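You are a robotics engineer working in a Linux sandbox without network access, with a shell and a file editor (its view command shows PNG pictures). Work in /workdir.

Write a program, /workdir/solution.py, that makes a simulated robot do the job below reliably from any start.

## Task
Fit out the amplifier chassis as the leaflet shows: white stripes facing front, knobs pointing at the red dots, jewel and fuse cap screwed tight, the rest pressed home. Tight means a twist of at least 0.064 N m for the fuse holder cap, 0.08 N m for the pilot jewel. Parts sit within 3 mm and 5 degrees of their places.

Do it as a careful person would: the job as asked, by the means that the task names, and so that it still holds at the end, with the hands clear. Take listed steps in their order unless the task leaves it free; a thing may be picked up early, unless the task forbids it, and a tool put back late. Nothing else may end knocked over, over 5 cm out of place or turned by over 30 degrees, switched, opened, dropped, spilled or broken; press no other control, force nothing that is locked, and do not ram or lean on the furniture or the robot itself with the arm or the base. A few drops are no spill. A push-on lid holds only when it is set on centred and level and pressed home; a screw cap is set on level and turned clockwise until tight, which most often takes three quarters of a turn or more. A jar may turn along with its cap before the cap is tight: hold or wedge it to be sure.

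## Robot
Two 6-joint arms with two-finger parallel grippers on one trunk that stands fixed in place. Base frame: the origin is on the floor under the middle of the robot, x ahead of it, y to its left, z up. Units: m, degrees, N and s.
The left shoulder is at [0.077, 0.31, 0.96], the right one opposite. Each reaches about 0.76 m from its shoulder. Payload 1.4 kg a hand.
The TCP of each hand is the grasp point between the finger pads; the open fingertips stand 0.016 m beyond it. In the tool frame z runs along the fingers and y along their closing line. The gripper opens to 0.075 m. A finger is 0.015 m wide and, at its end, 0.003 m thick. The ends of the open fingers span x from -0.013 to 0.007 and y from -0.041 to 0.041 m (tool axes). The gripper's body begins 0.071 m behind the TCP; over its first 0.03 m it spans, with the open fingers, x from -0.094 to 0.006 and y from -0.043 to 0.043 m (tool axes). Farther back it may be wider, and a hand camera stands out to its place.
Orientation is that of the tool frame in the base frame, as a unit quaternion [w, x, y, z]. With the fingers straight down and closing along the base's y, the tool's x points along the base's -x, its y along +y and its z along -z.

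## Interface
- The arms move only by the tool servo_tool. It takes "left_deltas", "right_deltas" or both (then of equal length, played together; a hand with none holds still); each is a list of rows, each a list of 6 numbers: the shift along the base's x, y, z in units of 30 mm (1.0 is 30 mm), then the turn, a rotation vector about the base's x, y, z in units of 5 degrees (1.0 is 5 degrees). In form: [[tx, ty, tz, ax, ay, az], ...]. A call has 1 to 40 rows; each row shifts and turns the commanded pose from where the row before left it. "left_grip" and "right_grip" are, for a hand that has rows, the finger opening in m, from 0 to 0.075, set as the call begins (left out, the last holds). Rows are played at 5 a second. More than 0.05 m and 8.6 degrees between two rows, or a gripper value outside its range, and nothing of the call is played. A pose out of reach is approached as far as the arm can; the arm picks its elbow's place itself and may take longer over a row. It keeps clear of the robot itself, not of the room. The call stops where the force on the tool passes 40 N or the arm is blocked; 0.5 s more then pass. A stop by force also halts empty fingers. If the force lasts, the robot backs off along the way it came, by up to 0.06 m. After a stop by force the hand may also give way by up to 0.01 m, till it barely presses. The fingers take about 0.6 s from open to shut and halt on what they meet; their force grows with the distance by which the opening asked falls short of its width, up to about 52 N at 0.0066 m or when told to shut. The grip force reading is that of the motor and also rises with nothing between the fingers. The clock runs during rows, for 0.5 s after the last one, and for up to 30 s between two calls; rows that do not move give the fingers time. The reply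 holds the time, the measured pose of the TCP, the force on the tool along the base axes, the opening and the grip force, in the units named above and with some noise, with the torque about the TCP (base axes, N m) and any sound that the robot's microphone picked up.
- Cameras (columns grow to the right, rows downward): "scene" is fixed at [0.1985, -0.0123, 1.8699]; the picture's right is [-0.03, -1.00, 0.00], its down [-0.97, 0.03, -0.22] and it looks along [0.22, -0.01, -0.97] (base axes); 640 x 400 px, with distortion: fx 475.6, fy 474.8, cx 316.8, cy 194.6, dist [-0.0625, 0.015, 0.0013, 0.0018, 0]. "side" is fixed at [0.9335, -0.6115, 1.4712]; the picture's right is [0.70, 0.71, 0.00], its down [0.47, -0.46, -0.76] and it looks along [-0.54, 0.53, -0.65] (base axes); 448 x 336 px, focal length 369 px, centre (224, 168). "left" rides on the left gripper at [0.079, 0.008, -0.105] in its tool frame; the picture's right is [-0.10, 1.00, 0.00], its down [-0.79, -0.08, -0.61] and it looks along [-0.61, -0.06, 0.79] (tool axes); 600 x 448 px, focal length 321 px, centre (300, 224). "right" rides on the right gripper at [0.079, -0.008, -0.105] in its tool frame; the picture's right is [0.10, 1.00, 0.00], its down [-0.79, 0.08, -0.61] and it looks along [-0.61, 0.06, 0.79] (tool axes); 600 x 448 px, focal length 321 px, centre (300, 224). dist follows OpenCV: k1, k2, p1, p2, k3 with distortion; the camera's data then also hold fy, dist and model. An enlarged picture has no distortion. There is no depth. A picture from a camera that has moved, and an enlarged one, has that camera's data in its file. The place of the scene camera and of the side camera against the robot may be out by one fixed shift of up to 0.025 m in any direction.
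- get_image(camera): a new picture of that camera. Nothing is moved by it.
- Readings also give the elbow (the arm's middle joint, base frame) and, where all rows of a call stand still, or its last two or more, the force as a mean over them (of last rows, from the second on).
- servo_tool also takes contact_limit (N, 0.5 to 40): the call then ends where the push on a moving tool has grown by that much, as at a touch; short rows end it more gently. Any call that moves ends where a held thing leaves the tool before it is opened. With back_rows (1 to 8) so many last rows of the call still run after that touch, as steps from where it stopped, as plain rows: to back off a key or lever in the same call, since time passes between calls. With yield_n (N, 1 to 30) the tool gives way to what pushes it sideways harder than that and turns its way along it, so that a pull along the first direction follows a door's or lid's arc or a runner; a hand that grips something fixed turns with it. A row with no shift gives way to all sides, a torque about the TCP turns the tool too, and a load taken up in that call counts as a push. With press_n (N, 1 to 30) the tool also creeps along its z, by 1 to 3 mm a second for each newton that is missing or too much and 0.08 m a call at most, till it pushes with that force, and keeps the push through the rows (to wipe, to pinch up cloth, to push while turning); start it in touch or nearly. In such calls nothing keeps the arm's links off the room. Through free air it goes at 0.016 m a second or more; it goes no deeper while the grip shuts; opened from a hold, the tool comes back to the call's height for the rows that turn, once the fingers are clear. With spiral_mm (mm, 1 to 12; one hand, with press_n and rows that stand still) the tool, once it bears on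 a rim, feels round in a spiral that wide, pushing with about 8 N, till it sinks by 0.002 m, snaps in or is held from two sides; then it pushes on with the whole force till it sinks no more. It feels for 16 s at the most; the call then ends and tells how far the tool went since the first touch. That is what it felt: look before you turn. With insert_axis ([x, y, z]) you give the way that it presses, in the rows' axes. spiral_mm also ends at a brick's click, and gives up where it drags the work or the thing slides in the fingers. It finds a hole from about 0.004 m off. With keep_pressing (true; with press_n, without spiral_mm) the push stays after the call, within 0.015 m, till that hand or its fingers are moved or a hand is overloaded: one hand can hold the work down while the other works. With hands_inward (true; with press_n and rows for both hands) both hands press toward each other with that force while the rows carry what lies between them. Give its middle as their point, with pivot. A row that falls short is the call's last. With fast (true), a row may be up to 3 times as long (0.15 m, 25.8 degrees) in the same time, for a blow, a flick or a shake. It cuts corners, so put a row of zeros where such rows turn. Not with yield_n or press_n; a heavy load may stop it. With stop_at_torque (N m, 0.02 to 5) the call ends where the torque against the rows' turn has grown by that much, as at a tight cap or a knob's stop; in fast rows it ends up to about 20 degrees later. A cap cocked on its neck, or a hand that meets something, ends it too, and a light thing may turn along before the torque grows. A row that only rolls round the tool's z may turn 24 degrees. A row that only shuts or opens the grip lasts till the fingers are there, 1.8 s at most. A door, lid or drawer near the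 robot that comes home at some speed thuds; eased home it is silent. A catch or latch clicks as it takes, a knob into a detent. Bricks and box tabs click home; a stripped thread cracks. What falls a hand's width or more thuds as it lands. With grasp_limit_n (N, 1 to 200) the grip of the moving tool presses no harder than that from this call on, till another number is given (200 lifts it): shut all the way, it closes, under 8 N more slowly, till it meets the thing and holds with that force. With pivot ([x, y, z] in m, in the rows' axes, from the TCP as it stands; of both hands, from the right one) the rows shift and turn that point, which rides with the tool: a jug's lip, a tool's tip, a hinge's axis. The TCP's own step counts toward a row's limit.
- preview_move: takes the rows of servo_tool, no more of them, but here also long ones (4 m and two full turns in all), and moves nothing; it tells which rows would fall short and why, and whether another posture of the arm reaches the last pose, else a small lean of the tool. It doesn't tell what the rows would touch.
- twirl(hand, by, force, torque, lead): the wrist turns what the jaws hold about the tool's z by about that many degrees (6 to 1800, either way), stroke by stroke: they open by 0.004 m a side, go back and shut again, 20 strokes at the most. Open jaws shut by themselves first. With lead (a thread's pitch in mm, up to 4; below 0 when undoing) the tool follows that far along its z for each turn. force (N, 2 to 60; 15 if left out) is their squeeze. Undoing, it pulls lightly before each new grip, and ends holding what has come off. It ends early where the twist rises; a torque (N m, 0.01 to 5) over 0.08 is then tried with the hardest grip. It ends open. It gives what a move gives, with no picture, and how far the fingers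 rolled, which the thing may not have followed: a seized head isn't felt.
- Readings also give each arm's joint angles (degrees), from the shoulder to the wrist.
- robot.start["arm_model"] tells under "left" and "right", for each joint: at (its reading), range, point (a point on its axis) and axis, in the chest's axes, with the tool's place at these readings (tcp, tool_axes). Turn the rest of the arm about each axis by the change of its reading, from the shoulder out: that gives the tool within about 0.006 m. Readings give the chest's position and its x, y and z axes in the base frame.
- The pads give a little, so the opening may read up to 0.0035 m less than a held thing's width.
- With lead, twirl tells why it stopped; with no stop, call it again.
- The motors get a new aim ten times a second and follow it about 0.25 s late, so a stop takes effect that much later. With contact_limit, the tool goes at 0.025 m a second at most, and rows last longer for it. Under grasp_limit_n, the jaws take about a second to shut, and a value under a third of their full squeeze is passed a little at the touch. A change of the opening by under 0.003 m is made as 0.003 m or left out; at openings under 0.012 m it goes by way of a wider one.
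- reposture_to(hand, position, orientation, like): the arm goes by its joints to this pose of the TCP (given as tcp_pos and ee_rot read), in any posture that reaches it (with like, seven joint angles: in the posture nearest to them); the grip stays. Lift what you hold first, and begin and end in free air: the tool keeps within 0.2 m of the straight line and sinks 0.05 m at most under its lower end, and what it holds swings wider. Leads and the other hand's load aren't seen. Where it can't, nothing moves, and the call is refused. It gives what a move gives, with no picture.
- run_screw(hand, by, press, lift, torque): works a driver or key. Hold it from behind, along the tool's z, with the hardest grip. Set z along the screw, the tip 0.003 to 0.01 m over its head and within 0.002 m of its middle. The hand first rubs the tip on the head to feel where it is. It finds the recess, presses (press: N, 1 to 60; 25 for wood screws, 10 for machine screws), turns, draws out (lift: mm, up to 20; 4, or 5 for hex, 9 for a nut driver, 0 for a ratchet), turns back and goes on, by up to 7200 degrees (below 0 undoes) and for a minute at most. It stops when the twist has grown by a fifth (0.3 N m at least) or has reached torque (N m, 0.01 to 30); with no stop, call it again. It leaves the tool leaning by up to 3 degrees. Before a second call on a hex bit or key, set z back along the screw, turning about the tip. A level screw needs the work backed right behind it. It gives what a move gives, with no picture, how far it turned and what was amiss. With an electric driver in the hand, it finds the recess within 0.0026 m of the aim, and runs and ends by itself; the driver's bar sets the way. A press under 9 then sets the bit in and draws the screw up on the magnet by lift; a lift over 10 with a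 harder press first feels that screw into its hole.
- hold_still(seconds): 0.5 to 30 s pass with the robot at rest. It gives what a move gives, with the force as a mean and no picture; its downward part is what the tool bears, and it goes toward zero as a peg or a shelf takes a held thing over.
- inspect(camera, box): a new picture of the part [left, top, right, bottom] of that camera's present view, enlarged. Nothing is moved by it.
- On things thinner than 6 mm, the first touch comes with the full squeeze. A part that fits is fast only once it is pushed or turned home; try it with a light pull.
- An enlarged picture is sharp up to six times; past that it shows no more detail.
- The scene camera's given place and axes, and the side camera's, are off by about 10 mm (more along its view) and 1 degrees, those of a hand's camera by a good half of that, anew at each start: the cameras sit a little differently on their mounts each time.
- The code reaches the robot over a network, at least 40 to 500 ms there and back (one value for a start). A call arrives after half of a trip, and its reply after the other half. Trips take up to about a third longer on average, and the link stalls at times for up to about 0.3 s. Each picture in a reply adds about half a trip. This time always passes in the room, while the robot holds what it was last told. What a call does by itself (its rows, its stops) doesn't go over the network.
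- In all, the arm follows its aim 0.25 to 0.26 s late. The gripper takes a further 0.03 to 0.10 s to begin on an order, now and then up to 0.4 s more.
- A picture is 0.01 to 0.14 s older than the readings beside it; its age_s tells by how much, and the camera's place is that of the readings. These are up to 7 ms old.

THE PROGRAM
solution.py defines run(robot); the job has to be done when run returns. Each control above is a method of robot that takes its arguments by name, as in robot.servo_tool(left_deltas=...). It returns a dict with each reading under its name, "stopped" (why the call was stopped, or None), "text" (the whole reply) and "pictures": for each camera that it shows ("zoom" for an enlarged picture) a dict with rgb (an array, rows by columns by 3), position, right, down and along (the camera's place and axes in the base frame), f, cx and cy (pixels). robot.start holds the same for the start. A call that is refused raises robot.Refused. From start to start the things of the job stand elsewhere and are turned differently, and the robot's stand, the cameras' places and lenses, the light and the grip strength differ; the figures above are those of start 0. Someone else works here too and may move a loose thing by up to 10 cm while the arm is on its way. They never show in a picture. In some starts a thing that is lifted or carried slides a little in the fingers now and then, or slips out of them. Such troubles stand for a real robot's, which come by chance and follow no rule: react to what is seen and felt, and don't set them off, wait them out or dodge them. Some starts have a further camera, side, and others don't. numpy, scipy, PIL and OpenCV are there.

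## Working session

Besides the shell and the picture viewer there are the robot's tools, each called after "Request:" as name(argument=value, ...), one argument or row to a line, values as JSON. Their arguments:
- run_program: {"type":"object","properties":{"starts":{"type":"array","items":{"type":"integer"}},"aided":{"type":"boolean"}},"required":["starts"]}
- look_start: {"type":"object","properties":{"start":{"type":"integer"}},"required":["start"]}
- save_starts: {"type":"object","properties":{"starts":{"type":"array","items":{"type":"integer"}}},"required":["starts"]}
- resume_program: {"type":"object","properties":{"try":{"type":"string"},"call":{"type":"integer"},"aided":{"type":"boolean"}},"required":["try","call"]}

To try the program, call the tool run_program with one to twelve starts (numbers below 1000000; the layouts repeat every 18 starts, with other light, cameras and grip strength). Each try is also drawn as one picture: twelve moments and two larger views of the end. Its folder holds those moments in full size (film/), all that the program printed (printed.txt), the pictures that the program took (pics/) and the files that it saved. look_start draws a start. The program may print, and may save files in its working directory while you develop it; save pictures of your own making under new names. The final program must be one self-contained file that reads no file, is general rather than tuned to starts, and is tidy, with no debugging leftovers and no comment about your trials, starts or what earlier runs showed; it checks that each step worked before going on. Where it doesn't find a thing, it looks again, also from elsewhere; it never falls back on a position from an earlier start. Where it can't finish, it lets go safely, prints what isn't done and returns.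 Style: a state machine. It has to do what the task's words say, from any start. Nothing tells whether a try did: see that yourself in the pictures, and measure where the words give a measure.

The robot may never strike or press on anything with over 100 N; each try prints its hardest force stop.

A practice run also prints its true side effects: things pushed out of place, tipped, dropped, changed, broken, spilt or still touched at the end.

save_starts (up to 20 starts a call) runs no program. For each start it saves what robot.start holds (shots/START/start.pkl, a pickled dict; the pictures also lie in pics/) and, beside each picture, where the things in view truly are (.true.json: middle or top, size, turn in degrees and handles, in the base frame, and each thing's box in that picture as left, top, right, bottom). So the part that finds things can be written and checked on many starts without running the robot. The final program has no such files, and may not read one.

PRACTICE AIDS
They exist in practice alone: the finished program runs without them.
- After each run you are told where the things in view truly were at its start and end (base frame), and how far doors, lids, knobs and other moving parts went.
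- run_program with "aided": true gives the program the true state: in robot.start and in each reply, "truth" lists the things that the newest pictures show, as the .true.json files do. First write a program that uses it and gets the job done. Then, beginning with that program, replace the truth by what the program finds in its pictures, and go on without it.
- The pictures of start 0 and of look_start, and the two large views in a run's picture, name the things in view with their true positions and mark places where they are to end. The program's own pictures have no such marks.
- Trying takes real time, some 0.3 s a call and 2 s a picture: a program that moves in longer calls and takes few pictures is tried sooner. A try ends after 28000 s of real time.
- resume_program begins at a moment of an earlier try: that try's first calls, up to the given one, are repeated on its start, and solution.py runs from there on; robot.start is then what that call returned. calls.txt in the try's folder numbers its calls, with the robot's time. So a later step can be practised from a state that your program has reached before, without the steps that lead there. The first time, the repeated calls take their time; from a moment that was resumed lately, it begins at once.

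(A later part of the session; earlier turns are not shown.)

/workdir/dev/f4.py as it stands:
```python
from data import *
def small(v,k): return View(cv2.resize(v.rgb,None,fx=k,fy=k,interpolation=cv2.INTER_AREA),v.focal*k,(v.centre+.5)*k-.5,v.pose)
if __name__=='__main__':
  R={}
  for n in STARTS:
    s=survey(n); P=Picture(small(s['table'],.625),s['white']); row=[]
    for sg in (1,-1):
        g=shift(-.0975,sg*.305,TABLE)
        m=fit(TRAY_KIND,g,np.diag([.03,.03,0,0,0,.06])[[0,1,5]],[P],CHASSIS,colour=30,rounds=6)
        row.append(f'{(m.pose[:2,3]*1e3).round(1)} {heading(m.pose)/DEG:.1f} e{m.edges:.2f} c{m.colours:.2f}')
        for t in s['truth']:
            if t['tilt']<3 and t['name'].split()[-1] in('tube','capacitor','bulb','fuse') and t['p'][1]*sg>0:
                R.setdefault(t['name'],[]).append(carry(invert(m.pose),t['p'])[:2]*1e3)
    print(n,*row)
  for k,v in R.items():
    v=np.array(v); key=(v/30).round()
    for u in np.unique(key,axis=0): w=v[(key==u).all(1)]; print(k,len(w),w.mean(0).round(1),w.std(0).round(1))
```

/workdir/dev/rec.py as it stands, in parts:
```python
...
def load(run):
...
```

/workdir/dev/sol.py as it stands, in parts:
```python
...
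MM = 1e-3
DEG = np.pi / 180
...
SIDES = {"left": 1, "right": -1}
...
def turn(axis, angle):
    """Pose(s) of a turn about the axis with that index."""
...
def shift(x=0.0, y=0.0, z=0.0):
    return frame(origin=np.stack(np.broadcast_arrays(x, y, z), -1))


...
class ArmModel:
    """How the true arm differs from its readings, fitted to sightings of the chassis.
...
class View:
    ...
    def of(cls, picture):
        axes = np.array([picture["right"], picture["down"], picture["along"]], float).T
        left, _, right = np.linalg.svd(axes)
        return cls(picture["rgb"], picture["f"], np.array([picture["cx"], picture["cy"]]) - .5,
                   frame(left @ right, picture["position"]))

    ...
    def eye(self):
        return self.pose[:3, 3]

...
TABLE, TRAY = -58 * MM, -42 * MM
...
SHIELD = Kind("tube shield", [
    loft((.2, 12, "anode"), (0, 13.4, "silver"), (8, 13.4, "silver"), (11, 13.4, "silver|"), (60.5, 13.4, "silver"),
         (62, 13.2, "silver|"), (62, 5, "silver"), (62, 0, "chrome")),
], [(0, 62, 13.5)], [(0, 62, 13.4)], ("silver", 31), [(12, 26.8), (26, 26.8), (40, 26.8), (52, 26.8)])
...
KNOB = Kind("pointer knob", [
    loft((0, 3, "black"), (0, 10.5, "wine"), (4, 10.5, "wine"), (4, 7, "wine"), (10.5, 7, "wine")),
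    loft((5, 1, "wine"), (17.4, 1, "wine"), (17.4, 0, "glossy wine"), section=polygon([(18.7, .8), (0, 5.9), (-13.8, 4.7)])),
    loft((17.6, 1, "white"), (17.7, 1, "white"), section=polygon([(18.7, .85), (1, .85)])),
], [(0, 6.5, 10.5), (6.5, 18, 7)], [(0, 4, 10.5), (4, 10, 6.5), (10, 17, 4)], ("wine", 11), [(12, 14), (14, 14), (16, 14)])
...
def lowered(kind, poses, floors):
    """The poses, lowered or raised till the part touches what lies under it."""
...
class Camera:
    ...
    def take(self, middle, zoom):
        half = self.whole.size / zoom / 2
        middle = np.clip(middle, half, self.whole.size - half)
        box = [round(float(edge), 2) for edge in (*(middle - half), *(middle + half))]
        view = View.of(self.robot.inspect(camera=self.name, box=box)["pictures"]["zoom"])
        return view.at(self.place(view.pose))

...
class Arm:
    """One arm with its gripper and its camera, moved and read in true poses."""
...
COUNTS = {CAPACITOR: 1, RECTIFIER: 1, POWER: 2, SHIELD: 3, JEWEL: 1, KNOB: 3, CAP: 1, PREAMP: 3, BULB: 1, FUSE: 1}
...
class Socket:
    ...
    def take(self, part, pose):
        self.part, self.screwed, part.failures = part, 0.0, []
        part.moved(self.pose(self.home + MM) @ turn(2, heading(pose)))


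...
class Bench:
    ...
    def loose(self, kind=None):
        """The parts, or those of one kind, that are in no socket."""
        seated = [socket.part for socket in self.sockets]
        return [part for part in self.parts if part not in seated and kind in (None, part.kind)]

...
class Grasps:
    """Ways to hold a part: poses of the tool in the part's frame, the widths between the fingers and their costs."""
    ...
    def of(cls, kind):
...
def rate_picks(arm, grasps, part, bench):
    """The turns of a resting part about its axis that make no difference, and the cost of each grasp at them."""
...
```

```bash
cd /workdir/dev; python3 - <<'E'
from rec import *
from scipy.spatial import ConvexHull
pts=np.vstack([KNOB.edges[:,:3]+KNOB.edges[:,3:6]/2,KNOB.edges[:,:3]-KNOB.edges[:,3:6]/2])*1e3
for com in ((0.5,0,8.5),(2,0,9),(0,0,7)):
    # minima of COM height over directions
    n=40000; i=np.arange(n); z=1-2*(i+.5)/n; a=i*2.399963; D=np.c_[np.sqrt(1-z*z)*np.cos(a),np.sqrt(1-z*z)*np.sin(a),z]
    H=ConvexHull(pts); V=pts[H.vertices]-com
    h=(D@V.T).max(1)
    from scipy.spatial import cKDTree
    nb=cKDTree(D).query(D,40)[1]
    mins=np.flatnonzero(h<=h[nb].min(1))
    print(com); [print('  down',D[m].round(2),'h',h[m].round(1),'tilt',np.degrees(np.arccos(-D[m,2])).round(), 'az',np.degrees(np.arctan2(D[m,1],D[m,0])).round()) for m in mins]
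E
python3 - <<'E'
import pickle,glob,collections
C=collections.Counter()
for f in glob.glob('/workdir/runs/03*/records.pkl'):
    seen=set()
    with open(f,'rb') as F:
        while True:
            try: r=pickle.load(F)
            except Exception: break
            if r['name']=='search':
                for t in r['truths'] or []:
                    if t['name']=='pointer knob' and t['tilt']>5: seen.add((t['tilt'],round(t['p'][2]*1e3)))
    for s in seen: C[s]+=1
print(C)
E
```

```text
(0.5, 0, 8.5)
  down [-0.01  0.01  1.  ] h 9.2 tilt 179.0 az 138.0
  down [ 0.22 -0.92  0.33] h 8.3 tilt 110.0 az -77.0
  down [0.23 0.92 0.33] h 8.3 tilt 109.0 az 76.0
  down [-0.05 -0.94  0.32] h 8.5 tilt 109.0 az -93.0
  down [-1.  0.  0.] h 14.3 tilt 90.0 az 180.0
  down [ 1.    0.01 -0.  ] h 18.2 tilt 90.0 az 0.0
  down [-0.83  0.01 -0.56] h 13.9 tilt 56.0 az 179.0
  down [-0.    0.01 -1.  ] h 8.6 tilt 0.0 az 93.0
(2, 0, 9)
  down [-0.01  0.01  1.  ] h 8.7 tilt 179.0 az 138.0
  down [ 0.22 -0.92  0.33] h 7.8 tilt 110.0 az -77.0
  down [0.23 0.92 0.33] h 7.8 tilt 109.0 az 76.0
  down [-1.  0.  0.] h 15.8 tilt 90.0 az 180.0
  down [ 1.    0.01 -0.  ] h 16.7 tilt 90.0 az 0.0
  down [ 0.57  0.47 -0.67] h 12.6 tilt 48.0 az 39.0
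  down [-0.    0.01 -1.  ] h 9.1 tilt 0.0 az 93.0
(0, 0, 7)
  down [-0.01  0.01  1.  ] h 10.7 tilt 179.0 az 138.0
  down [ 0.22 -0.92  0.33] h 8.9 tilt 110.0 az -77.0
  down [0.23 0.92 0.33] h 8.9 tilt 109.0 az 76.0
  down [-0.07  0.94  0.33] h 9.0 tilt 109.0 az 94.0
  down [-0.05 -0.94  0.32] h 8.9 tilt 109.0 az -93.0
  down [0.08 0.94 0.32] h 8.9 tilt 109.0 az 85.0
  down [ 0.08 -0.94  0.32] h 8.9 tilt 109.0 az -85.0
  down [-1.  0.  0.] h 13.8 tilt 90.0 az 180.0
  down [ 1.    0.01 -0.  ] h 18.7 tilt 90.0 az 0.0
  down [-0.    0.01 -1.  ] h 7.1 tilt 0.0 az 93.0
Counter({(108, -50): 7, (108, -34): 2, (90, -26): 1, (108, -49): 1, (55, 12): 1, (180, -49): 1, (59, -46): 1, (108, 8): 1, (47, 12): 1, (77, 12): 1, (108, 9): 1})
```

```bash
cd /workdir/dev; cat dr.py | cut -c1-220; cat mock.py | cut -c1-200; cat drops.py | cut -c1-200; for r in 031_start57 031_start64 033_start52 034_start100 035_start118 030_start46; do echo $r; grep -A14 '^drag [0-9]' ../runs/$r/trace.txt | grep '^plan\|search tube shield' | head -2 | cut -c1-170; done
```

```text
from rec import *
import time
L=Lettering(); sol.trace=print
for run in ['025_start25','025_start0','025_start24']:
    done=set()
    for r in load(run):
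        p=r['pics'][0]
        if isinstance(p['tag'],str) and p['tag'] not in done:
            done.add(p['tag']); t=time.time(); d=L.drift(view_of(r,p)); print(run,p['tag'],None if d is None else ((d[:2,3]/MM).round(1),round(heading(d)/DEG,1)),[( (t['p']/MM).round(),t['yaw']) for t in r['truths'] if '
"kinematic dry run of the job: no vision, perfect arm"
from data import *
import sol, traceback, collections
from multiprocessing import Pool
from scipy.spatial.transform import Rotation as Rot
cv2.setNumThreads(1)
from f4 import small
sol.STIFFNESS=sol.STIFFNESS*30
BN=pickle.load(open('bench.pkl','rb')); S0=pickle.load(open('/workdir/shots/0/start.pkl','rb'))
class Mock:
    class Refused(Exception): pass
    def __init__(s):
        s.start=S0; s.n=0; s.t=0; s.w={k:.075 for k in SIDES}; s.aim={}; s.turned=0
        for k in SIDES:
            w,*v=S0[k+'_ee_rot']; s.aim[k]=frame(Rot.from_quat([*v,w]).as_matrix(),S0[k+'_tcp_pos'])
    def reply(s,text='',stopped=None):
        s.n+=1; r=dict(text=text,stopped=stopped,t=s.t)
        for k in SIDES:
            x=Rot.from_matrix(s.aim[k][:3,:3]).as_quat(); r[k+'_ee_rot']=[x[3],*x[:3]]; r[k+'_tcp_pos']=s.aim[k][:3,3]; r[k+'_grip_width']=s.w[k]; r[k+'_joint angles']=[0]*7; r[k+'_wrist_torque']=[0,0
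        return r
    def servo_tool(s,**o):
        stop=None
        for k in SIDES:
            if k+'_deltas' in o:
                rows=np.array(o[k+'_deltas'])*Arm.ROW; m=3 if o.get('fast') else 1
                assert len(rows)<=40 and length(rows[:,:3]).max()<.05*m and length(rows[:,3:]).max()<8.6*DEG*m
                for r in rows: s.aim[k]=advance(s.aim[k],r)
                s.t+=.2*len(rows)+.7
                q=inverse(invert(shift(.06,.3*SIDES[k],.96))@s.aim[k])
                if joint_room(q)<-1*DEG and not o.get('fast'): sol.trace('!! limit',k,(q/DEG).round())
                if k+'_grip' in o: s.w[k]=o[k+'_grip'] or (s.job.hold.width-.001 if s.job.hold else 0); s.t+=.5
                if 'stop_at_torque' in o:
                    stop='torque'
                    for r in rows[::-1]: s.aim[k]=advance(s.aim[k],-r)
        return s.reply('heard: snap' if o.get('fast') else '',stop)
    def reposture_to(s,**o): return s.reply()
    def inspect(s,camera,box):
        s.t+=.2; p=dict(S0['pictures'][camera])
        if camera in SIDES:
            a=s.job.arms[list(SIDES).index(camera)]; T=s.aim[camera]@a.model.nominal_mount
            p.update(position=T[:3,3],right=T[:3,0],down=T[:3,1],along=T[:3,2])
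        r=s.reply(); r['pictures']=dict(zoom=p); return r
def one(n):
    sol.print=lambda *a:None
    s=survey(n); R=Mock(); J=R.job=Job(R); B=J.bench; log=[]; sol.trace=lambda *a:log.append(' '.join(map(str,a))); rng=np.random.default_rng(n)
    true=shift(-.585,-s['yc'],-.797)
    J.scene.pose=true@J.scene.whole.pose; J.scene.register=lambda L:True; J.scene.map=lambda *a:s['table']
    for c in (J.scene,*[a.camera for a in J.arms]): c.whites=[s['white']]
    J.lettering.refine=lambda v,*a:(v.pose,np.eye(6)*1e-8,30); J.lettering.locate=J.lettering.refine; J.lettering.drift=lambda v:None
    B.trays=BN[n]['trays']; B.parts=[Part(KINDS[k],p) for k,p in BN[n]['parts']]; B.find_clutter(Picture(small(s['table'],.625),s['white']))
    B.find_trays=B.find_clutter=lambda p:None; mem={}
    def update(p):
        for part in B.loose():
            if part.pose is None and part in mem: part.moved(mem.pop(part))
    B.update=update
    pd=sol.plan_drag
    def drag(arms,g,part,b):
        r=pd(arms,g,part,b)
        if r: mem[part]=shift(*r[2]*.92)@part.pose
        return r
    sol.plan_drag=drag
    good=lambda p:Match(p,1,.5,.5,1)
    sol.fit=lambda kind,g,*a,**k:good(g); B.refit=lambda part,pics:good(part.pose); B.search=lambda *a:None
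    seen={}
    def st(kind,pose,*a):
        if J.socket not in seen: seen[J.socket]=1; a=rng.uniform(-3.1,3.1); return wrap(a-heading(pose)) if abs(a)<1.2 else None
        seen[J.socket]+=1; return 0 if seen[J.socket]>2 else rng.uniform(-1,1)
    sol.stripe_turn=st; sol.wrong_way_round=lambda *a:False
    t0=time.process_time()
    try: J.run()
    except Exception: log.append('!!'+traceback.format_exc()[-500:])
    sol.plan_drag=pd
    T=collections.Counter(); last=None
    for l in log:
        if l.startswith('=='):
            t=float(l.split('t=')[1])
            if last: T[last[0]]+=t-last[1]
            last=l.split()[1],t
    out=[]; cur=''
    for l in log:
        if l.startswith('=='): cur=l
        if VERB: out.append(l)
        elif l.startswith('!!'): out.append(f'   {cur} {l}')
    return out[:4000 if VERB else 3]+[f'{n} done {sum(s.done for s in B.sockets)} t={R.t:.0f} calls {R.n} cpu {time.process_time()-t0:.0f} '+' '.join(f'{k}:{v:.0f}' for k,v in T.items())]
VERB='-v' in sys.argv
if __name__=='__main__':
    for o in Pool(2).map(one,[int(a) for a in sys.argv[1:] if a!='-v'] or STARTS,1): print('\n'.join(o))
# harness: every part slips out once on its first carry
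PATIENCE=50
_rng=np.random.default_rng(START); _state=dict(part=None,left=0,done=set())
_play=Arm.play; _vantage=Job.vantage
def _slip(arm,rows,hold):
    _state['done'].add(hold.part); _state['part']=None
    trace('SLIP',hold.part.kind.name,(hold.part.kind.middle(hold.pose)/MM).round(),hold.pose[:3,2].round(2),'#',ROBOT.n)
    try: _play(arm,rows,min(arm.width+.008,.075))
    except Stopped: pass
    _play(arm,[np.zeros(6)]*2,0)
    if not hold.loaded:
        ROBOT.hold_still(seconds=1)
        raise Stopped('the held thing left the tool')
def _carrying():
    hold=ROBOT.job.hold
    if hold and hold.part.pose is None and hold.part not in _state['done'] and hold.arm.opening==0:
        if _state['part'] is not hold.part: _state['part']=hold.part; _state['left']=int(_rng.integers(3,36))
        return hold
def _play2(self,steps,grip=None,**o):
    hold=_carrying()
    if hold and hold.arm is self and grip is None:
        k=_state['left']; steps=list(steps)
        if k<len(steps):
            if k>0: _play(self,steps[:k],**o)
            _slip(self,steps[k:k+1],hold)
            if steps[k+1:]: _play(self,steps[k+1:],**o)
            return
        _state['left']-=len(steps)
    _play(self,steps,grip,**o)
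Arm.play=_play2
def _vantage2(self,*a,**k):
    hold=_carrying()
    if hold: _slip(hold.arm,[np.zeros(6)],hold)
    return _vantage(self,*a,**k)
Job.vantage=_vantage2
_finish=Job.finish; _run=Job.run
def _run2(self):
    while self.socket:
        _run(self)
        if self.socket:
            kind=self.socket.kind
            trace('GAVE UP',kind.name,[((t['p']/MM).round().tolist(),t['tilt']) for t in truths() if t['name']==kind.name],'#',ROBOT.n)
            self.scene.take(self.scene.whole.centre,1.6)
            self.socket.done=True; self.calibrate=self.survey; self.unseen=None; self.hold=None
            for part in self.bench.lost(kind)[:1]: self.bench.parts.remove(part)
Job.run=_run2
Job.finish=lambda self:(globals().__setitem__('_p',print),globals().__setitem__('print',lambda *a:None),_finish(self),globals().__setitem__('print',_p))
031_start57
  search tube shield [  68.8 -198.   -44.4] ax [ 0.99 -0.14  0.  ] e0.25 c0.69 s1.00 ERR [-0.2  0.   0.6] tilt 90/90 yaw 82.0
plan tube shield [  69. -198.  -44.] right slant 120 tool [-11.   0.  34.] roll 0.50 start 3.98 total 8.34 via [-210. -100.  -45.] [0.5 0.9 0. ]
031_start64
  search tube shield [ -43.9 -194.3  -44.4] ax [ 1.    0.02 -0.  ] e0.32 c0.71 s0.98 ERR [ 0.1 -0.3 -0.4] tilt 90/90 yaw 90.0
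plan tube shield [ -44. -194.  -44.] right slant 90 tool [-10.   0.  31.] roll -0.01 start 0.97 total 4.89 via [-210. -100.  -45.] [-0.9  0.5  0. ]
033_start52
  search tube shield [  79.3 -198.4  -44.5] ax [ 1.   -0.06  0.  ] e0.37 c0.74 s0.57 ERR [0.3 0.6 0.5] tilt 90/90 yaw -94.0
plan tube shield [  80. -198.  -44.] right slant 130 tool [-10.   0.  32.] roll 0.50 start 4.44 total 8.82 via [-210.    0.  -45.] [0.5 0.9 0. ]
034_start100
  search tube shield [ -62.8 -193.8  -44.5] ax [ 1. -0. -0.] e0.33 c0.73 s0.93 ERR [ 0.2  0.2 -0.5] tilt 90/90 yaw 90.0
plan tube shield [ -62. -194.  -44.] right slant 90 tool [-6.  0. 31.] roll -0.00 start 1.02 total 4.73 via [-210. -100.  -45.] [-0.9  0.5  0. ]
035_start118
  search tube shield [ -38.8 -198.6  -44.5] ax [ 1.   -0.05 -0.  ] e0.30 c0.66 s0.89 ERR [ 0.2 -4.6 -0.5] tilt 90/90 yaw 89.0
plan tube shield [ -39. -196.  -44.] right slant 90 tool [-10.   0.  31.] roll 0.00 start 1.09 total 5.01 via [-210. -100.  -45.] [-0.9  0.5  0. ]
030_start46
  search tube shield [ -63.1 -197.1  -44.5] ax [ 0.99 -0.11 -0.  ] e0.29 c0.66 s0.93 ERR [-0.1 -3.1 -0.5] tilt 90/90 yaw 90.0
  search tube shield none
```

```bash
cd /workdir/dev; export OMP_NUM_THREADS=1 OPENBLAS_NUM_THREADS=1; cat > scen.py <<'E'
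from rec import *
import time
S0=pickle.load(open('/workdir/shots/0/start.pkl','rb'))
class R0: start=S0
def scene(yc,seated=6,trays=((-97,305,0),(-97,-305,0))):
    arms=[Arm(R0,s) for s in SIDES]
    for a in arms: a.model=ArmModel(shift(-.585,-yc,-.797)@a.origin,a.model.nominal_mount)
    B=Bench(); B.trays=[shift(x*MM,y*MM,TABLE)@turn(2,a*DEG) for x,y,a in trays]
    for s in B.sockets[:seated]: s.take(B.loose(s.kind)[0],np.eye(4))
    return arms,B
def lying(kind,x,y,yaw,B):
    return lowered(kind,shift(x*MM,y*MM,0)@turn(2,yaw*DEG)@turn(1,90*DEG)@shift(z=-kind.length/2),B.floors)
G={k:Grasps.of(k) for k in COUNTS}
E
cat > sl.py <<'E'
from scen import *
for yc in (.15,0.05,-.05):
    arms,B=scene(yc,8); part=B.loose(SHIELD)[0]
    for y in (-194,-198.5):
        row=[]
        for x in (-120,-100,-80,-60,-40,-20,0,36,60,70,80,90):
            part.pose=lying(SHIELD,x,y,0,B)
            row.append(min(rate_picks(a,G[SHIELD],part,B)[1].min() for a in arms))
        print(yc,y,np.round(row,1))
arms,B=scene(.15,8); part=B.loose(SHIELD)[0]
for y in (-200,-204,-208,-215,-225):
    row=[]
    for x in (70,80,90):
        part.pose=lying(SHIELD,x,y,0,B); row.append(min(rate_picks(a,G[SHIELD],part,B)[1].min() for a in arms))
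    print(y,np.round(row,1))
E
python3 sl.py
```

```text
0.15 -194 [1.1 1.1 1.1 1.1 1.1 2.3 inf inf inf inf inf inf]
0.15 -198.5 [0.9 0.9 0.9 0.9 0.9 3.1 inf 3.9 3.8 3.9 3.9 3.9]
0.05 -194 [1.  0.9 0.9 0.9 1.  1.3 2.6 inf inf inf inf inf]
0.05 -198.5 [0.9 0.9 0.9 0.9 0.9 1.5 3.4 3.7 3.6 3.8 3.8 3.8]
-0.05 -194 [0.9 0.9 0.9 0.9 0.9 1.3 inf inf inf inf inf inf]
-0.05 -198.5 [0.9 0.9 0.9 0.9 0.9 1.5 inf 3.7 3.6 3.8 3.8 3.9]
-200 [3.8 3.1 3.8]
-204 [2.2 2.2 2.2]
-208 [2.1 2.1 2.1]
-215 [1.  1.  1.1]
-225 [0.9 0.9 0.9]
```

```bash
cd /workdir; wc -l src/*.py
```

```text
   120 src/00_head.py
   136 src/10_kin.py
   209 src/20_view.py
   108 src/30_room.py
   163 src/40_parts.py
   319 src/45_sight.py
   318 src/50_robot.py
   244 src/55_bench.py
   184 src/58_hold.py
   198 src/60_plan.py
   476 src/70_job.py
  2475 total
```

```bash
cd /workdir; cat src/70_job.py
```

```text
# ---------------------------------------------------------------------------------------------
# The job
# ---------------------------------------------------------------------------------------------

TOLERANCE = 2.8 * DEG
THREAD = 1120 * DEG  # a little more than it takes; the rest is lost as the part slips in the fingers
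PATIENCE = 200  # steps for one socket


class Job:
    """The state machine: each state is a method that does one step, checks it and returns the next state."""

    def __init__(self, robot):
        self.robot, self.lettering, self.bench = robot, Lettering(), Bench()
        self.scene, self.arms = FixedCamera(robot, "scene"), [Arm(robot, side) for side in SIDES]
        self.grasps = {kind: Grasps.of(kind) for kind in COUNTS}
        self.setbacks = (Trouble, robot.Refused, ValueError, LookupError, cv2.error)  # the last: a search with nothing to go on
        self.calibrated = False
        self.plan = None  # how the next part is to be held, where it is to go, and whether that is its socket
        self.hold = None  # set while fingers are at a part
        self.unseen = None  # places that are yet to be searched for a lost part

    @property
    def socket(self):
        """The socket that is next in the leaflet."""
        return next((socket for socket in self.bench.sockets if not socket.done), None)

    def run(self):
        state, socket, steps = self.calibrate, None, 0
        while self.socket and steps < PATIENCE:
            steps, socket = steps + 1 if self.socket is socket else 0, self.socket
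            trace(f"== {state.__name__} {socket.kind.name} #{self.robot.n} t={self.robot.t:.0f}")  #DEV
            try:
                state = state()
            except self.setbacks as trouble:  #DEV
                trace(f"!! {type(trouble).__name__} {trouble} #{self.robot.n}", "" if isinstance(trouble, Trouble) else __import__("traceback").format_exc())  #DEV
                state, steps = self.recover, steps + 3  #DEV
            except self.setbacks:
                state, steps = self.recover, steps + 3
        self.finish()

    # Moving and looking

    def other(self, arm):
        return self.arms[1 - self.arms.index(arm)]

    def obstacles(self, arm):
        return self.bench.solids() + self.other(arm).solids()

    def park(self, arm):
        if not arm.parked:
            arm.move(arm.rest, self.obstacles(arm))
            arm.regain()

    def park_both(self):
        """Parks both arms; if one is in the other's way, that one goes first."""
        for arm in self.arms:
            with suppress(Trouble):
                self.park(arm)
        for arm in self.arms:
            self.park(arm)

    def reach(self, arm, tool, opening):
        """Brings the fingers to a little way before a pose."""
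        self.park(self.other(arm))
        arm.move(arm.model.motor_angles(tool @ shift(z=-STANDOFF)), self.obstacles(arm), opening=opening)

    def vantage(self, arms, points, toward, distances=(.2, .36)):
        """Takes one of these arms to where its camera sees the points, if possible from the direction `toward`."""
        target, solids, options = points.mean(0), self.bench.solids(), []
        for arm in arms:
            q, eyes = arm.outlooks(target, distances, solids + self.other(arm).solids(.07), count=12000)
            costs = length(unit(eyes - target) - toward) ** 2 + .08 * np.abs(q - arm.q).max(1)
            balls = self.other(arm).balls(self.other(arm).q)
            for index in np.argsort(costs)[:60]:
                options.append((costs[index] + 1.5 * hidden(points, eyes[index], solids, balls).mean(), arm, q[index]))
        for _, arm, q in sorted(options, key=lambda option: option[0])[:20:4]:
            with suppress(Trouble):
                arm.move(q, self.obstacles(arm))
                return arm
        raise Trouble("no place to look from")

    def take_bearings(self, arm):
        """Corrects an arm's model by the lettering, as far as its camera sees that."""
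        view = arm.camera.shoot(self.lettering.points)
        before = arm.tool  #DEV
        arm.sight(view, self.lettering.refine(view, (.005, .02), False))
        trace(f"  bearings {arm.side} {len(arm.model.sightings)}", (gap(before, arm.tool) / np.repeat([MM, DEG], 3)).round(1))  #DEV

    def picture(self, camera, view):
        balls = [carry_balls(arm.tool, np.vstack([finger_balls(arm.width), KNUCKLES])) if arm.camera is camera
                 else arm.balls(arm.q) for arm in self.arms]
        return Picture(view, camera.white, np.vstack(balls))

    def close_up(self, camera, kind, pose):
        return self.picture(camera, camera.shoot(np.vstack([solid.corners(.012) for solid in kind.solids(pose)])))

    def study(self, part, camera):
        """Fits a loose part anew with one more close picture; tells where that one alone has it, if anywhere."""
        kind, picture = part.kind, self.close_up(camera, part.kind, part.pose)
        part.pictures = part.pictures[-1:] + [picture]
        match = self.bench.refit(part, part.pictures)
        record("refit", kind, part.pose, match, part.pictures)  #DEV
        seen = fit(kind, match.pose, np.diag([1.5 * MM] * 3 + [1.5 * DEG] * 3), [picture], self.bench.solids(part), rounds=3)
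        record("seen", kind, match.pose, seen, [picture])  #DEV
        if plausible(seen):
            part.pose = match.pose
            return seen.pose
        if seen.share > .4:
            self.bench.doubt(part)
        return part.pose

    def study_held(self, *observers):
        """Corrects the hold by what the camera of that hand, and perhaps that of the other, shows of the part.

        If that agrees poorly, the part may have slid down between the fingers, and is sought lower too.
        """
        hold, kind, solids = self.hold, self.hold.part.kind, self.bench.solids(self.hold.part)
        hold.centre()
        spread = np.diag([3 * MM, .6 * MM, 3 * MM, 1.5 * DEG, 5 * DEG, 1.5 * DEG]) @ np.kron(np.eye(2), hold.arm.tool[:3, :3].T)
        if kind is KNOB:
            spread = np.vstack([spread, np.r_[0, 0, 0, 3 * DEG * hold.pose[:3, 2]]])
        options = []
        for slid in (0, HOVER / 2, HOVER):
            pictures = [self.close_up(arm.camera, kind, shift(z=-slid) @ hold.pose) for arm in (hold.arm, *observers)]
            match = fit(kind, shift(z=-slid) @ hold.pose, spread, pictures, solids, colour=30, rounds=5)
            record("held", kind, hold.pose, match, pictures, spread=spread, tool=hold.arm.tool, solids=solids)  #DEV
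            options.append((match.edges - .04 * bool(slid), match, pictures))
            if options[0][0] > .16 or self.socket.holds(hold.pose):
                break
        _, match, pictures = max(options, key=lambda option: option[0])
        if sharp(match):
            hold.tool = invert(match.pose) @ hold.arm.tool
            if kind is SHIELD and not self.socket.holds(match.pose) and wrong_way_round(match.pose, pictures, solids):
                hold.tool = invert(kind.flipped(match.pose)) @ hold.arm.tool
                raise Trouble("the shield is held upside down")

    def release(self):
        self.hold.let_go(self.bench.solids(self.hold.part))
        self.hold = None

    def grip_in_socket(self, angle, force=200):
        """Takes hold of the part in the socket to turn it by an angle; tells how much of that one stroke does."""
        part = self.socket.part
        hold, stroke = plan_stroke(self.arms, self.grasps[part.kind], part, angle, self.bench)
        trace(f"  stroke {stroke / DEG:.0f} of {angle / DEG:.0f} {hold.arm.side} slant {np.degrees(np.arccos(-hold.tool[2, 2])):.0f}", (hold.tool[:3, 3] / MM).round())  #DEV
        self.reach(hold.arm, part.pose @ hold.tool, hold.opening(part.pose, self.bench.solids(part)))
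        self.hold = hold
        hold.close_in(part.pose, force)
        return stroke

    def calibrate_arm(self, arm):
        """Looks at the lettering from postures that differ as much as they can."""
        middle, visited = np.array([-.03, 0, 0]), []
        while len(arm.model.sightings) < 9:
            if len(visited) > 15:
                raise Trouble("a hand's camera does not find the chassis")
            count = len(arm.model.sightings)
            solids = [LEAFLET.moved(shift(x=-.02)), Solid.box((-300, -700, -58), (250, 700, 65 if count else 90))]
            q, eyes = arm.outlooks(middle, (.18, .36) if count else (.27, .36), solids, (12 * DEG, 24 * DEG) if count else (5 * DEG, 12 * DEG))
            steepness = unit(eyes - middle)[:, 2]
            apart = np.array([length((q - other) * (1, 1, 1, 1, 1, .6)) for other in visited or [arm.rest]])
            if count:
                merits = np.minimum(apart.min(0), .05 + .3 * count) - .25 * apart[-1] - (steepness < .35)
            else:
                merits = np.minimum(apart.min(0), .4) + 2 * steepness - .2 * np.abs(q[:, 4:]).sum(1)
            visited.append(q[np.argmax(merits)])
            arm.move(visited[-1], solids)
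            before = arm.tool  #DEV
            view = arm.camera.shoot(self.lettering.points) if count else arm.camera.take(arm.camera.whole.centre, 1.05)
            found = self.lettering.refine(view, (.015, .05)) if count else None
            arm.sight(view, found or self.lettering.locate(view, .3, np.arange(-8, 9, 4) * DEG, [.92, 1, 1.08], (.03, .1)))
            trace(f"  cal {arm.side} {len(arm.model.sightings)}", (visited[-1] / DEG).round(), (gap(before, arm.tool) / np.repeat([MM, DEG], 3)).round(1))  #DEV
        arm.move(arm.rest, solids)

    # The states

    def calibrate(self):
        """Ties the scene camera and both arms to the chassis."""
        for arm in self.arms:
            arm.follow([arm.rest])
        if not self.scene.register(self.lettering):
            raise Trouble("the scene camera does not find the chassis")
        base = self.scene.robot_base()
        for arm in self.arms:
            arm.model = ArmModel(base @ arm.origin, arm.model.nominal_mount)
            self.calibrate_arm(arm)
            base[:3, 3] += (arm.model.base - arm.model.nominal_base)[:3, 3]
        self.calibrated = True
        return self.survey

    def survey(self):
        """Sees from above where the loose parts are now."""
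        self.park_both()
        view = self.scene.map(TRAY, (-.3, -.62), (.16, .62), 1000)
        drift = self.lettering.drift(view)
        if drift is not None:
            self.scene.pose, view = invert(drift) @ self.scene.pose, view.at(invert(drift) @ view.pose)
            for known in (self.bench, *(arm.model for arm in self.arms)):
                known.reframe(invert(drift))
        picture = self.picture(self.scene, view)
        self.bench.find_trays(picture)
        self.bench.update(picture)
        self.bench.find_clutter(picture)
        return self.inspect if self.socket.part else self.choose

    def choose(self):
        """Plans how to bring a part to the socket."""
        kind = self.socket.kind
        for part in self.bench.loose(kind):
            if part.pose is not None and not part.pictures and self.study(part, self.scene) is None:
                return self.survey
        parts = [part for part in self.bench.loose(kind) if part.pose is not None]
        if not parts or any(part.handled for part in self.bench.lost(kind)):
            return self.look_around
        for part in parts:
            if self.socket.holds(part.pose):
                self.socket.take(part, part.pose)
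                return self.inspect
        self.plan = plan_carry(self.arms, self.grasps[kind], parts, self.socket, self.bench)
        return self.pick if self.plan else self.drag

    def look_around(self):
        """Seeks a lost part with a hand's camera, first in the places that the scene camera does not see."""
        if self.unseen is None or not len(self.unseen):
            first, self.unseen = self.unseen is None, self.bench.places()
            self.bench.ghosts = self.bench.ghosts if first else []
            view = self.scene.outline()
            blind = hidden(self.unseen, view.eye, self.bench.solids()) | ~view.shows(self.scene.raw_pixels(self.unseen), 8)
            self.unseen = self.unseen[blind] if first and blind.any() else self.unseen
        near = length(self.unseen[:, None] - self.unseen) < .09
        near = near[np.argmax(near.sum(1))]
        points, self.unseen = self.unseen[near], self.unseen[~near]
        self.park_both()
        arm = self.vantage(self.arms, points, UP, (.25, .42))
        picture = self.picture(arm.camera, arm.camera.take(arm.camera.whole.centre, 1.05))
        view = picture.view
        self.unseen = self.unseen[~view.shows(view.project(self.unseen), 40) | (length(self.unseen - view.eye) > .45)
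                                  | hidden(self.unseen, view.eye, self.bench.solids(), picture.balls)]
        for part in self.bench.lost(self.socket.kind):
            match = self.bench.search(part, picture)
            record("search", part.kind, None, match, [picture])  #DEV
            if match:
                part.moved(match.pose)
                self.study(part, arm.camera)
        return self.choose

    def drag(self):
        """Pulls a part that the fingers can't get round out into the open, if a closer look shows no other way."""
        kind = self.socket.kind
        part = next(part for part in self.bench.loose(kind) if part.pose is not None)
        if len(part.pictures) < 2:
            self.study(part, self.vantage(self.arms, kind.middle(part.pose)[None] + UP * 1.2 * kind.radius, UP).camera)
            return self.choose
        plan = plan_drag(self.arms, self.grasps[kind], part, self.bench)
        if not plan:
            self.bench.doubt(part)
            return self.survey
        arm, tool, pull = plan
        self.reach(arm, tool, 0)
        try:
            slack = arm.approach(tool, tool[:3, 2], (.036, .023, .011, 0))
            arm.settle(tool)
            arm.glide(shift(*pull) @ tool, .03, slack)
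        finally:
            part.moved(None)
            arm.glide(arm.tool @ shift(z=-STANDOFF))
        return self.survey

    def pick(self):
        """Takes the part up, if a look from the hand shows it to be where the plan has it."""
        hold, _, direct = self.plan
        arm, part, planned = hold.arm, hold.part, hold.part.pose
        opening = hold.opening(planned, self.bench.solids(part))
        self.reach(arm, planned @ hold.tool, opening)
        pose = self.study(part, arm.camera)
        if pose is None:
            return self.survey
        change = gap(planned @ hold.tool, part.pose @ hold.tool)
        if length(change[:3]) > 5 * MM or length(change[3:]) > 7 * DEG:
            return self.choose
        self.hold = hold
        part.moved(part.pose)
        hold.close_in(pose)
        x, _, z = (invert(pose @ hold.tool) @ arm.tool)[:3, 3]
        hold.tool = hold.tool @ shift(x, 0, z)
        part.taken_from, part.pose, part.failures, self.unseen = part.pose, None, [], None
        if not hold.lift(LIFT):
            part.moved(part.taken_from)
            raise Trouble("the part stayed behind")
        return self.seat if direct else self.put_down

    def put_down(self):
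        """Sets the part down, to take it anew."""
        hold, target = self.hold, self.plan[1]
        rim = lowered(hold.part.kind, target, self.bench.floors)
        hold.carry_to(shift(z=LIFT) @ target, self.obstacles(hold.arm))
        hold.part.moved(target)
        if rim[2, 3] > target[2, 3] + 3 * MM:
            hold.feel(rim, OFFSETS[0])
            hold.sink(target)
        else:
            hold.arm.approach(target @ hold.tool, -UP, (.02, .011, .004, 0, -.002))
        self.release()
        return self.survey

    def seat(self):
        """Puts the part into its socket, under the eye of the other hand."""
        hold, socket, seat = self.hold, self.socket, self.plan[1]
        arm, hover = hold.arm, shift(z=socket.rim - socket.free + HOVER)
        hold.carry_to(hover @ seat, self.obstacles(arm))
        side = unit(arm.tool[:3, 1] * (1, 1, 0))
        side *= np.sign(side @ (self.other(arm).model.base - seat)[:3, 3])
        points = carry(hold.pose, [(0, 0, z) for z in np.linspace(0, socket.kind.length, 6)])
        observer = self.vantage([self.other(arm)], points, unit(side + .45 * UP), (.22, .42))
        self.take_bearings(observer)
        for offsets in OFFSETS:
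            self.study_held(observer)
            seat = plan_release(hold, socket, self.bench.solids())
            if seat is None:
                raise Trouble("the part can't go in as it is held")
            arm.move(hold.angles(hover @ seat), self.obstacles(arm), hold.load)
            hold.feel(shift(z=socket.rim - socket.free) @ seat, offsets)
            trace("  felt", (hold.pose[:3, 3] - seat[:3, 3] * (1, 1, 0)).round(4) / MM)  #DEV
            if hold.pose[2, 3] < socket.rim + MM and np.hypot(*(hold.pose - seat)[:2, 3]) < 5 * MM:
                hold.sink(seat)
            self.study_held(observer)
            if socket.holds(hold.pose):
                break
            if not hold.lift(socket.rim + HOVER - hold.pose[2, 3]):
                return self.leave
        else:
            raise Trouble("the part does not go in")
        socket.take(hold.part, hold.pose)
        aligned = socket.kind is not KNOB or abs(heading(hold.pose)) < 8 * DEG
        if socket.kind in (*STRIPES, *THREADED, FUSE) or hold.slant > 60 * DEG or not aligned:
            self.release()
        return self.inspect if socket.kind in STRIPES else self.screw if socket.kind in THREADED else self.fasten

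    def leave(self):
        """Lets go of a part that is stuck at the socket or has slipped out there, to see what became of it."""
        self.socket.take(self.hold.part, self.hold.pose)
        self.hold.part.failures.append(self.hold.arm.tool)
        self.release()
        return self.survey

    def inspect(self):
        """Looks from the front how the part sits in its socket."""
        socket, part, kind = self.socket, self.socket.part, self.socket.kind
        points = carry(socket.pose(socket.home), [(-kind.radius - MM, 0, z) for z in np.linspace(.012, min(kind.length, .035), 3)])
        arm = self.vantage(self.arms, points, unit(np.array([-1, 0, 2 if kind is KNOB else .7])))
        self.take_bearings(arm)
        picture, solids = self.close_up(arm.camera, kind, part.pose), self.bench.solids(part)
        spread = np.diag([.3 * MM, .3 * MM, 2.5 * MM, 1.5 * DEG, 1.5 * DEG, 8 * DEG if kind is KNOB else 0])
        spread[3:5, :3] = np.cross(spread[3:5, 3:], UP * kind.length / 2)  # it tilts about its foot
        match = fit(kind, part.pose, spread, [picture], solids, colour=30, rounds=5)
        record("seated", kind, part.pose, match, [picture], solids=solids)  #DEV
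        if part.failures:
            on_rim = socket.pose(socket.rim) @ turn(2, heading(part.pose))
            on_rim = fit(kind, on_rim, np.diag([4 * MM, 4 * MM, MM, DEG, DEG, 0]), [picture], solids, colour=30, rounds=5)
            record("on rim", kind, part.pose, on_rim, [picture], solids=solids)  #DEV
            match = on_rim if on_rim.edges > match.edges + .04 else match
        if len(part.failures) > (3 if sharp(match) and socket.holds(match.pose) else 0):
            socket.part, socket.fast, part.failures = None, False, []
            part.moved(match.pose if sharp(match) else None)
            return self.survey
        angle = heading(match.pose) if kind is KNOB else 0
        if kind in STRIPES:
            stripe = stripe_turn(kind, match.pose, picture, solids)
            angle = 140 * DEG if stripe is None else wrap(heading(match.pose) + stripe)
        trace(f"  angle {angle / DEG:.1f}")  #DEV
        part.pose = socket.pose((match.pose[2, 3] + socket.home) / 2) @ turn(2, angle)
        socket.fast &= match.pose[2, 3] < socket.home + (1.5 if kind in THREADED else 2.2) * MM
        socket.angle, last = angle, socket.angle
        if socket.fast and (abs(angle) < TOLERANCE or kind is not CAPACITOR or abs(angle - last) < .5 * DEG):
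            return self.tick_off
        return self.screw if kind in THREADED else self.fasten

    def fasten(self):
        """Turns the part to face the right way or, if it was seen to need little of that, also presses it home."""
        socket, part = self.socket, self.socket.part
        angle = -heading(part.pose) if socket.kind in KEYED else 0
        stroke = angle if self.hold else self.grip_in_socket(angle)
        self.hold.twist(stroke)
        if socket.kind is KNOB and abs(angle - stroke) < DEG:
            self.study_held()  # so thin a part may have rolled between the fingers
            part.pose = part.pose @ turn(2, heading(self.hold.pose) - heading(part.pose))
            angle = stroke = -heading(part.pose)
            trace(f"  knob off {angle / DEG:.1f}")  #DEV
            self.hold.twist(stroke)
        if socket.kind is FUSE:
            self.hold.press([12])
            socket.fast = True
        elif not socket.fast and abs(angle) < 8 * DEG and abs(angle - stroke) < DEG:
            socket.fast = self.hold.press() or self.hold.stays_put()
            if not socket.fast:
                part.failures.append(self.hold.arm.tool)
        self.release()
        return self.tick_off if socket.fast and socket.kind not in (*KEYED, FUSE) else self.inspect

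    def screw(self):
        """Turns the part clockwise, stroke by stroke, down its whole thread and on till it stands the twist."""
        socket, pose = self.socket, self.socket.part.pose
        stroke = self.grip_in_socket(-THREAD, SCREW_GRIP)
        hold, at, tries = self.hold, 0, 0
        while not socket.fast and tries < 4:
            if at or socket.screwed >= THREAD:
                hold.arm.grip(hold.opening(pose, self.bench.solids(hold.part)))
                hold.swing(pose, at, 0)
                hold.arm.grip(0, SCREW_GRIP)
            if not hold.gripping:
                raise Trouble("the fingers missed the part")
            if socket.screwed < THREAD:
                at = max(stroke, socket.screwed - THREAD - DEG)
                hold.swing(pose, 0, at, 2)
                socket.screwed -= at
            else:
                socket.fast, tries = hold.resists(pose, stroke), tries + 1
                at = stroke / 2 + wrap(heading(hold.pose) - heading(pose) - stroke / 2)
            trace(f"    screwed {socket.screwed / DEG:.0f} M", hold.arm.reply[hold.arm.side + "_wrist_torque"], (hold.pose[:3, 3] - pose[:3, 3]).round(4) / MM)  #DEV
        if not socket.fast:
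            hold.part.failures.append(hold.arm.tool)
        self.release()
        return self.inspect

    def tick_off(self):
        self.socket.done, self.bench.ghosts, self.unseen = True, [], None
        return self.survey

    def recover(self):
        """Gets the hands clear after a step has gone wrong; a part that is still held is put down."""
        hold = self.hold
        if not self.calibrated:
            return self.calibrate
        if hold:
            with suppress(Trouble):
                self.park(self.other(hold.arm))
        if hold and hold.part.pose is None:
            socket = self.socket
            x, y, z = socket.kind.middle(hold.pose) - UP * socket.kind.length / 2
            over = np.hypot(x - socket.x, y - socket.y) < .02
            if hold.loaded and (hold.lift(max(.025, over * (socket.rim + HOVER - z))) or not over):
                target = plan_release(hold, None, self.bench.solids())
                self.plan = hold, hold.part.taken_from if target is None else target, False
                return self.put_down
            if over:
                return self.leave
        if hold:
            self.release()
        for arm in self.arms:
            if not arm.route(arm.rest, self.obstacles(arm)):
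                arm.glide(shift(z=.03) @ arm.tool)
        return self.survey

    def finish(self):
        """Leaves the hands empty and clear, and tells what is not done."""
        state = self.recover
        for _ in range(6):
            try:
                state = state()
                if state not in (self.recover, self.put_down, self.leave):
                    self.park_both()
                    break
            except self.setbacks:
                state = self.recover
        if self.hold:
            with suppress(self.setbacks):
                self.hold.arm.play([np.r_[-.01 * UP, 0, 0, 0]] * 40, contact_limit=8)
            with suppress(self.setbacks):
                self.release()
        undone = [socket.kind.name for socket in self.bench.sockets if not socket.done or abs(socket.angle) > 5 * DEG]
        print("Not done: " + ", ".join(undone) if undone else "The chassis is fitted out.")


def run(robot):
    Job(robot).run()
```

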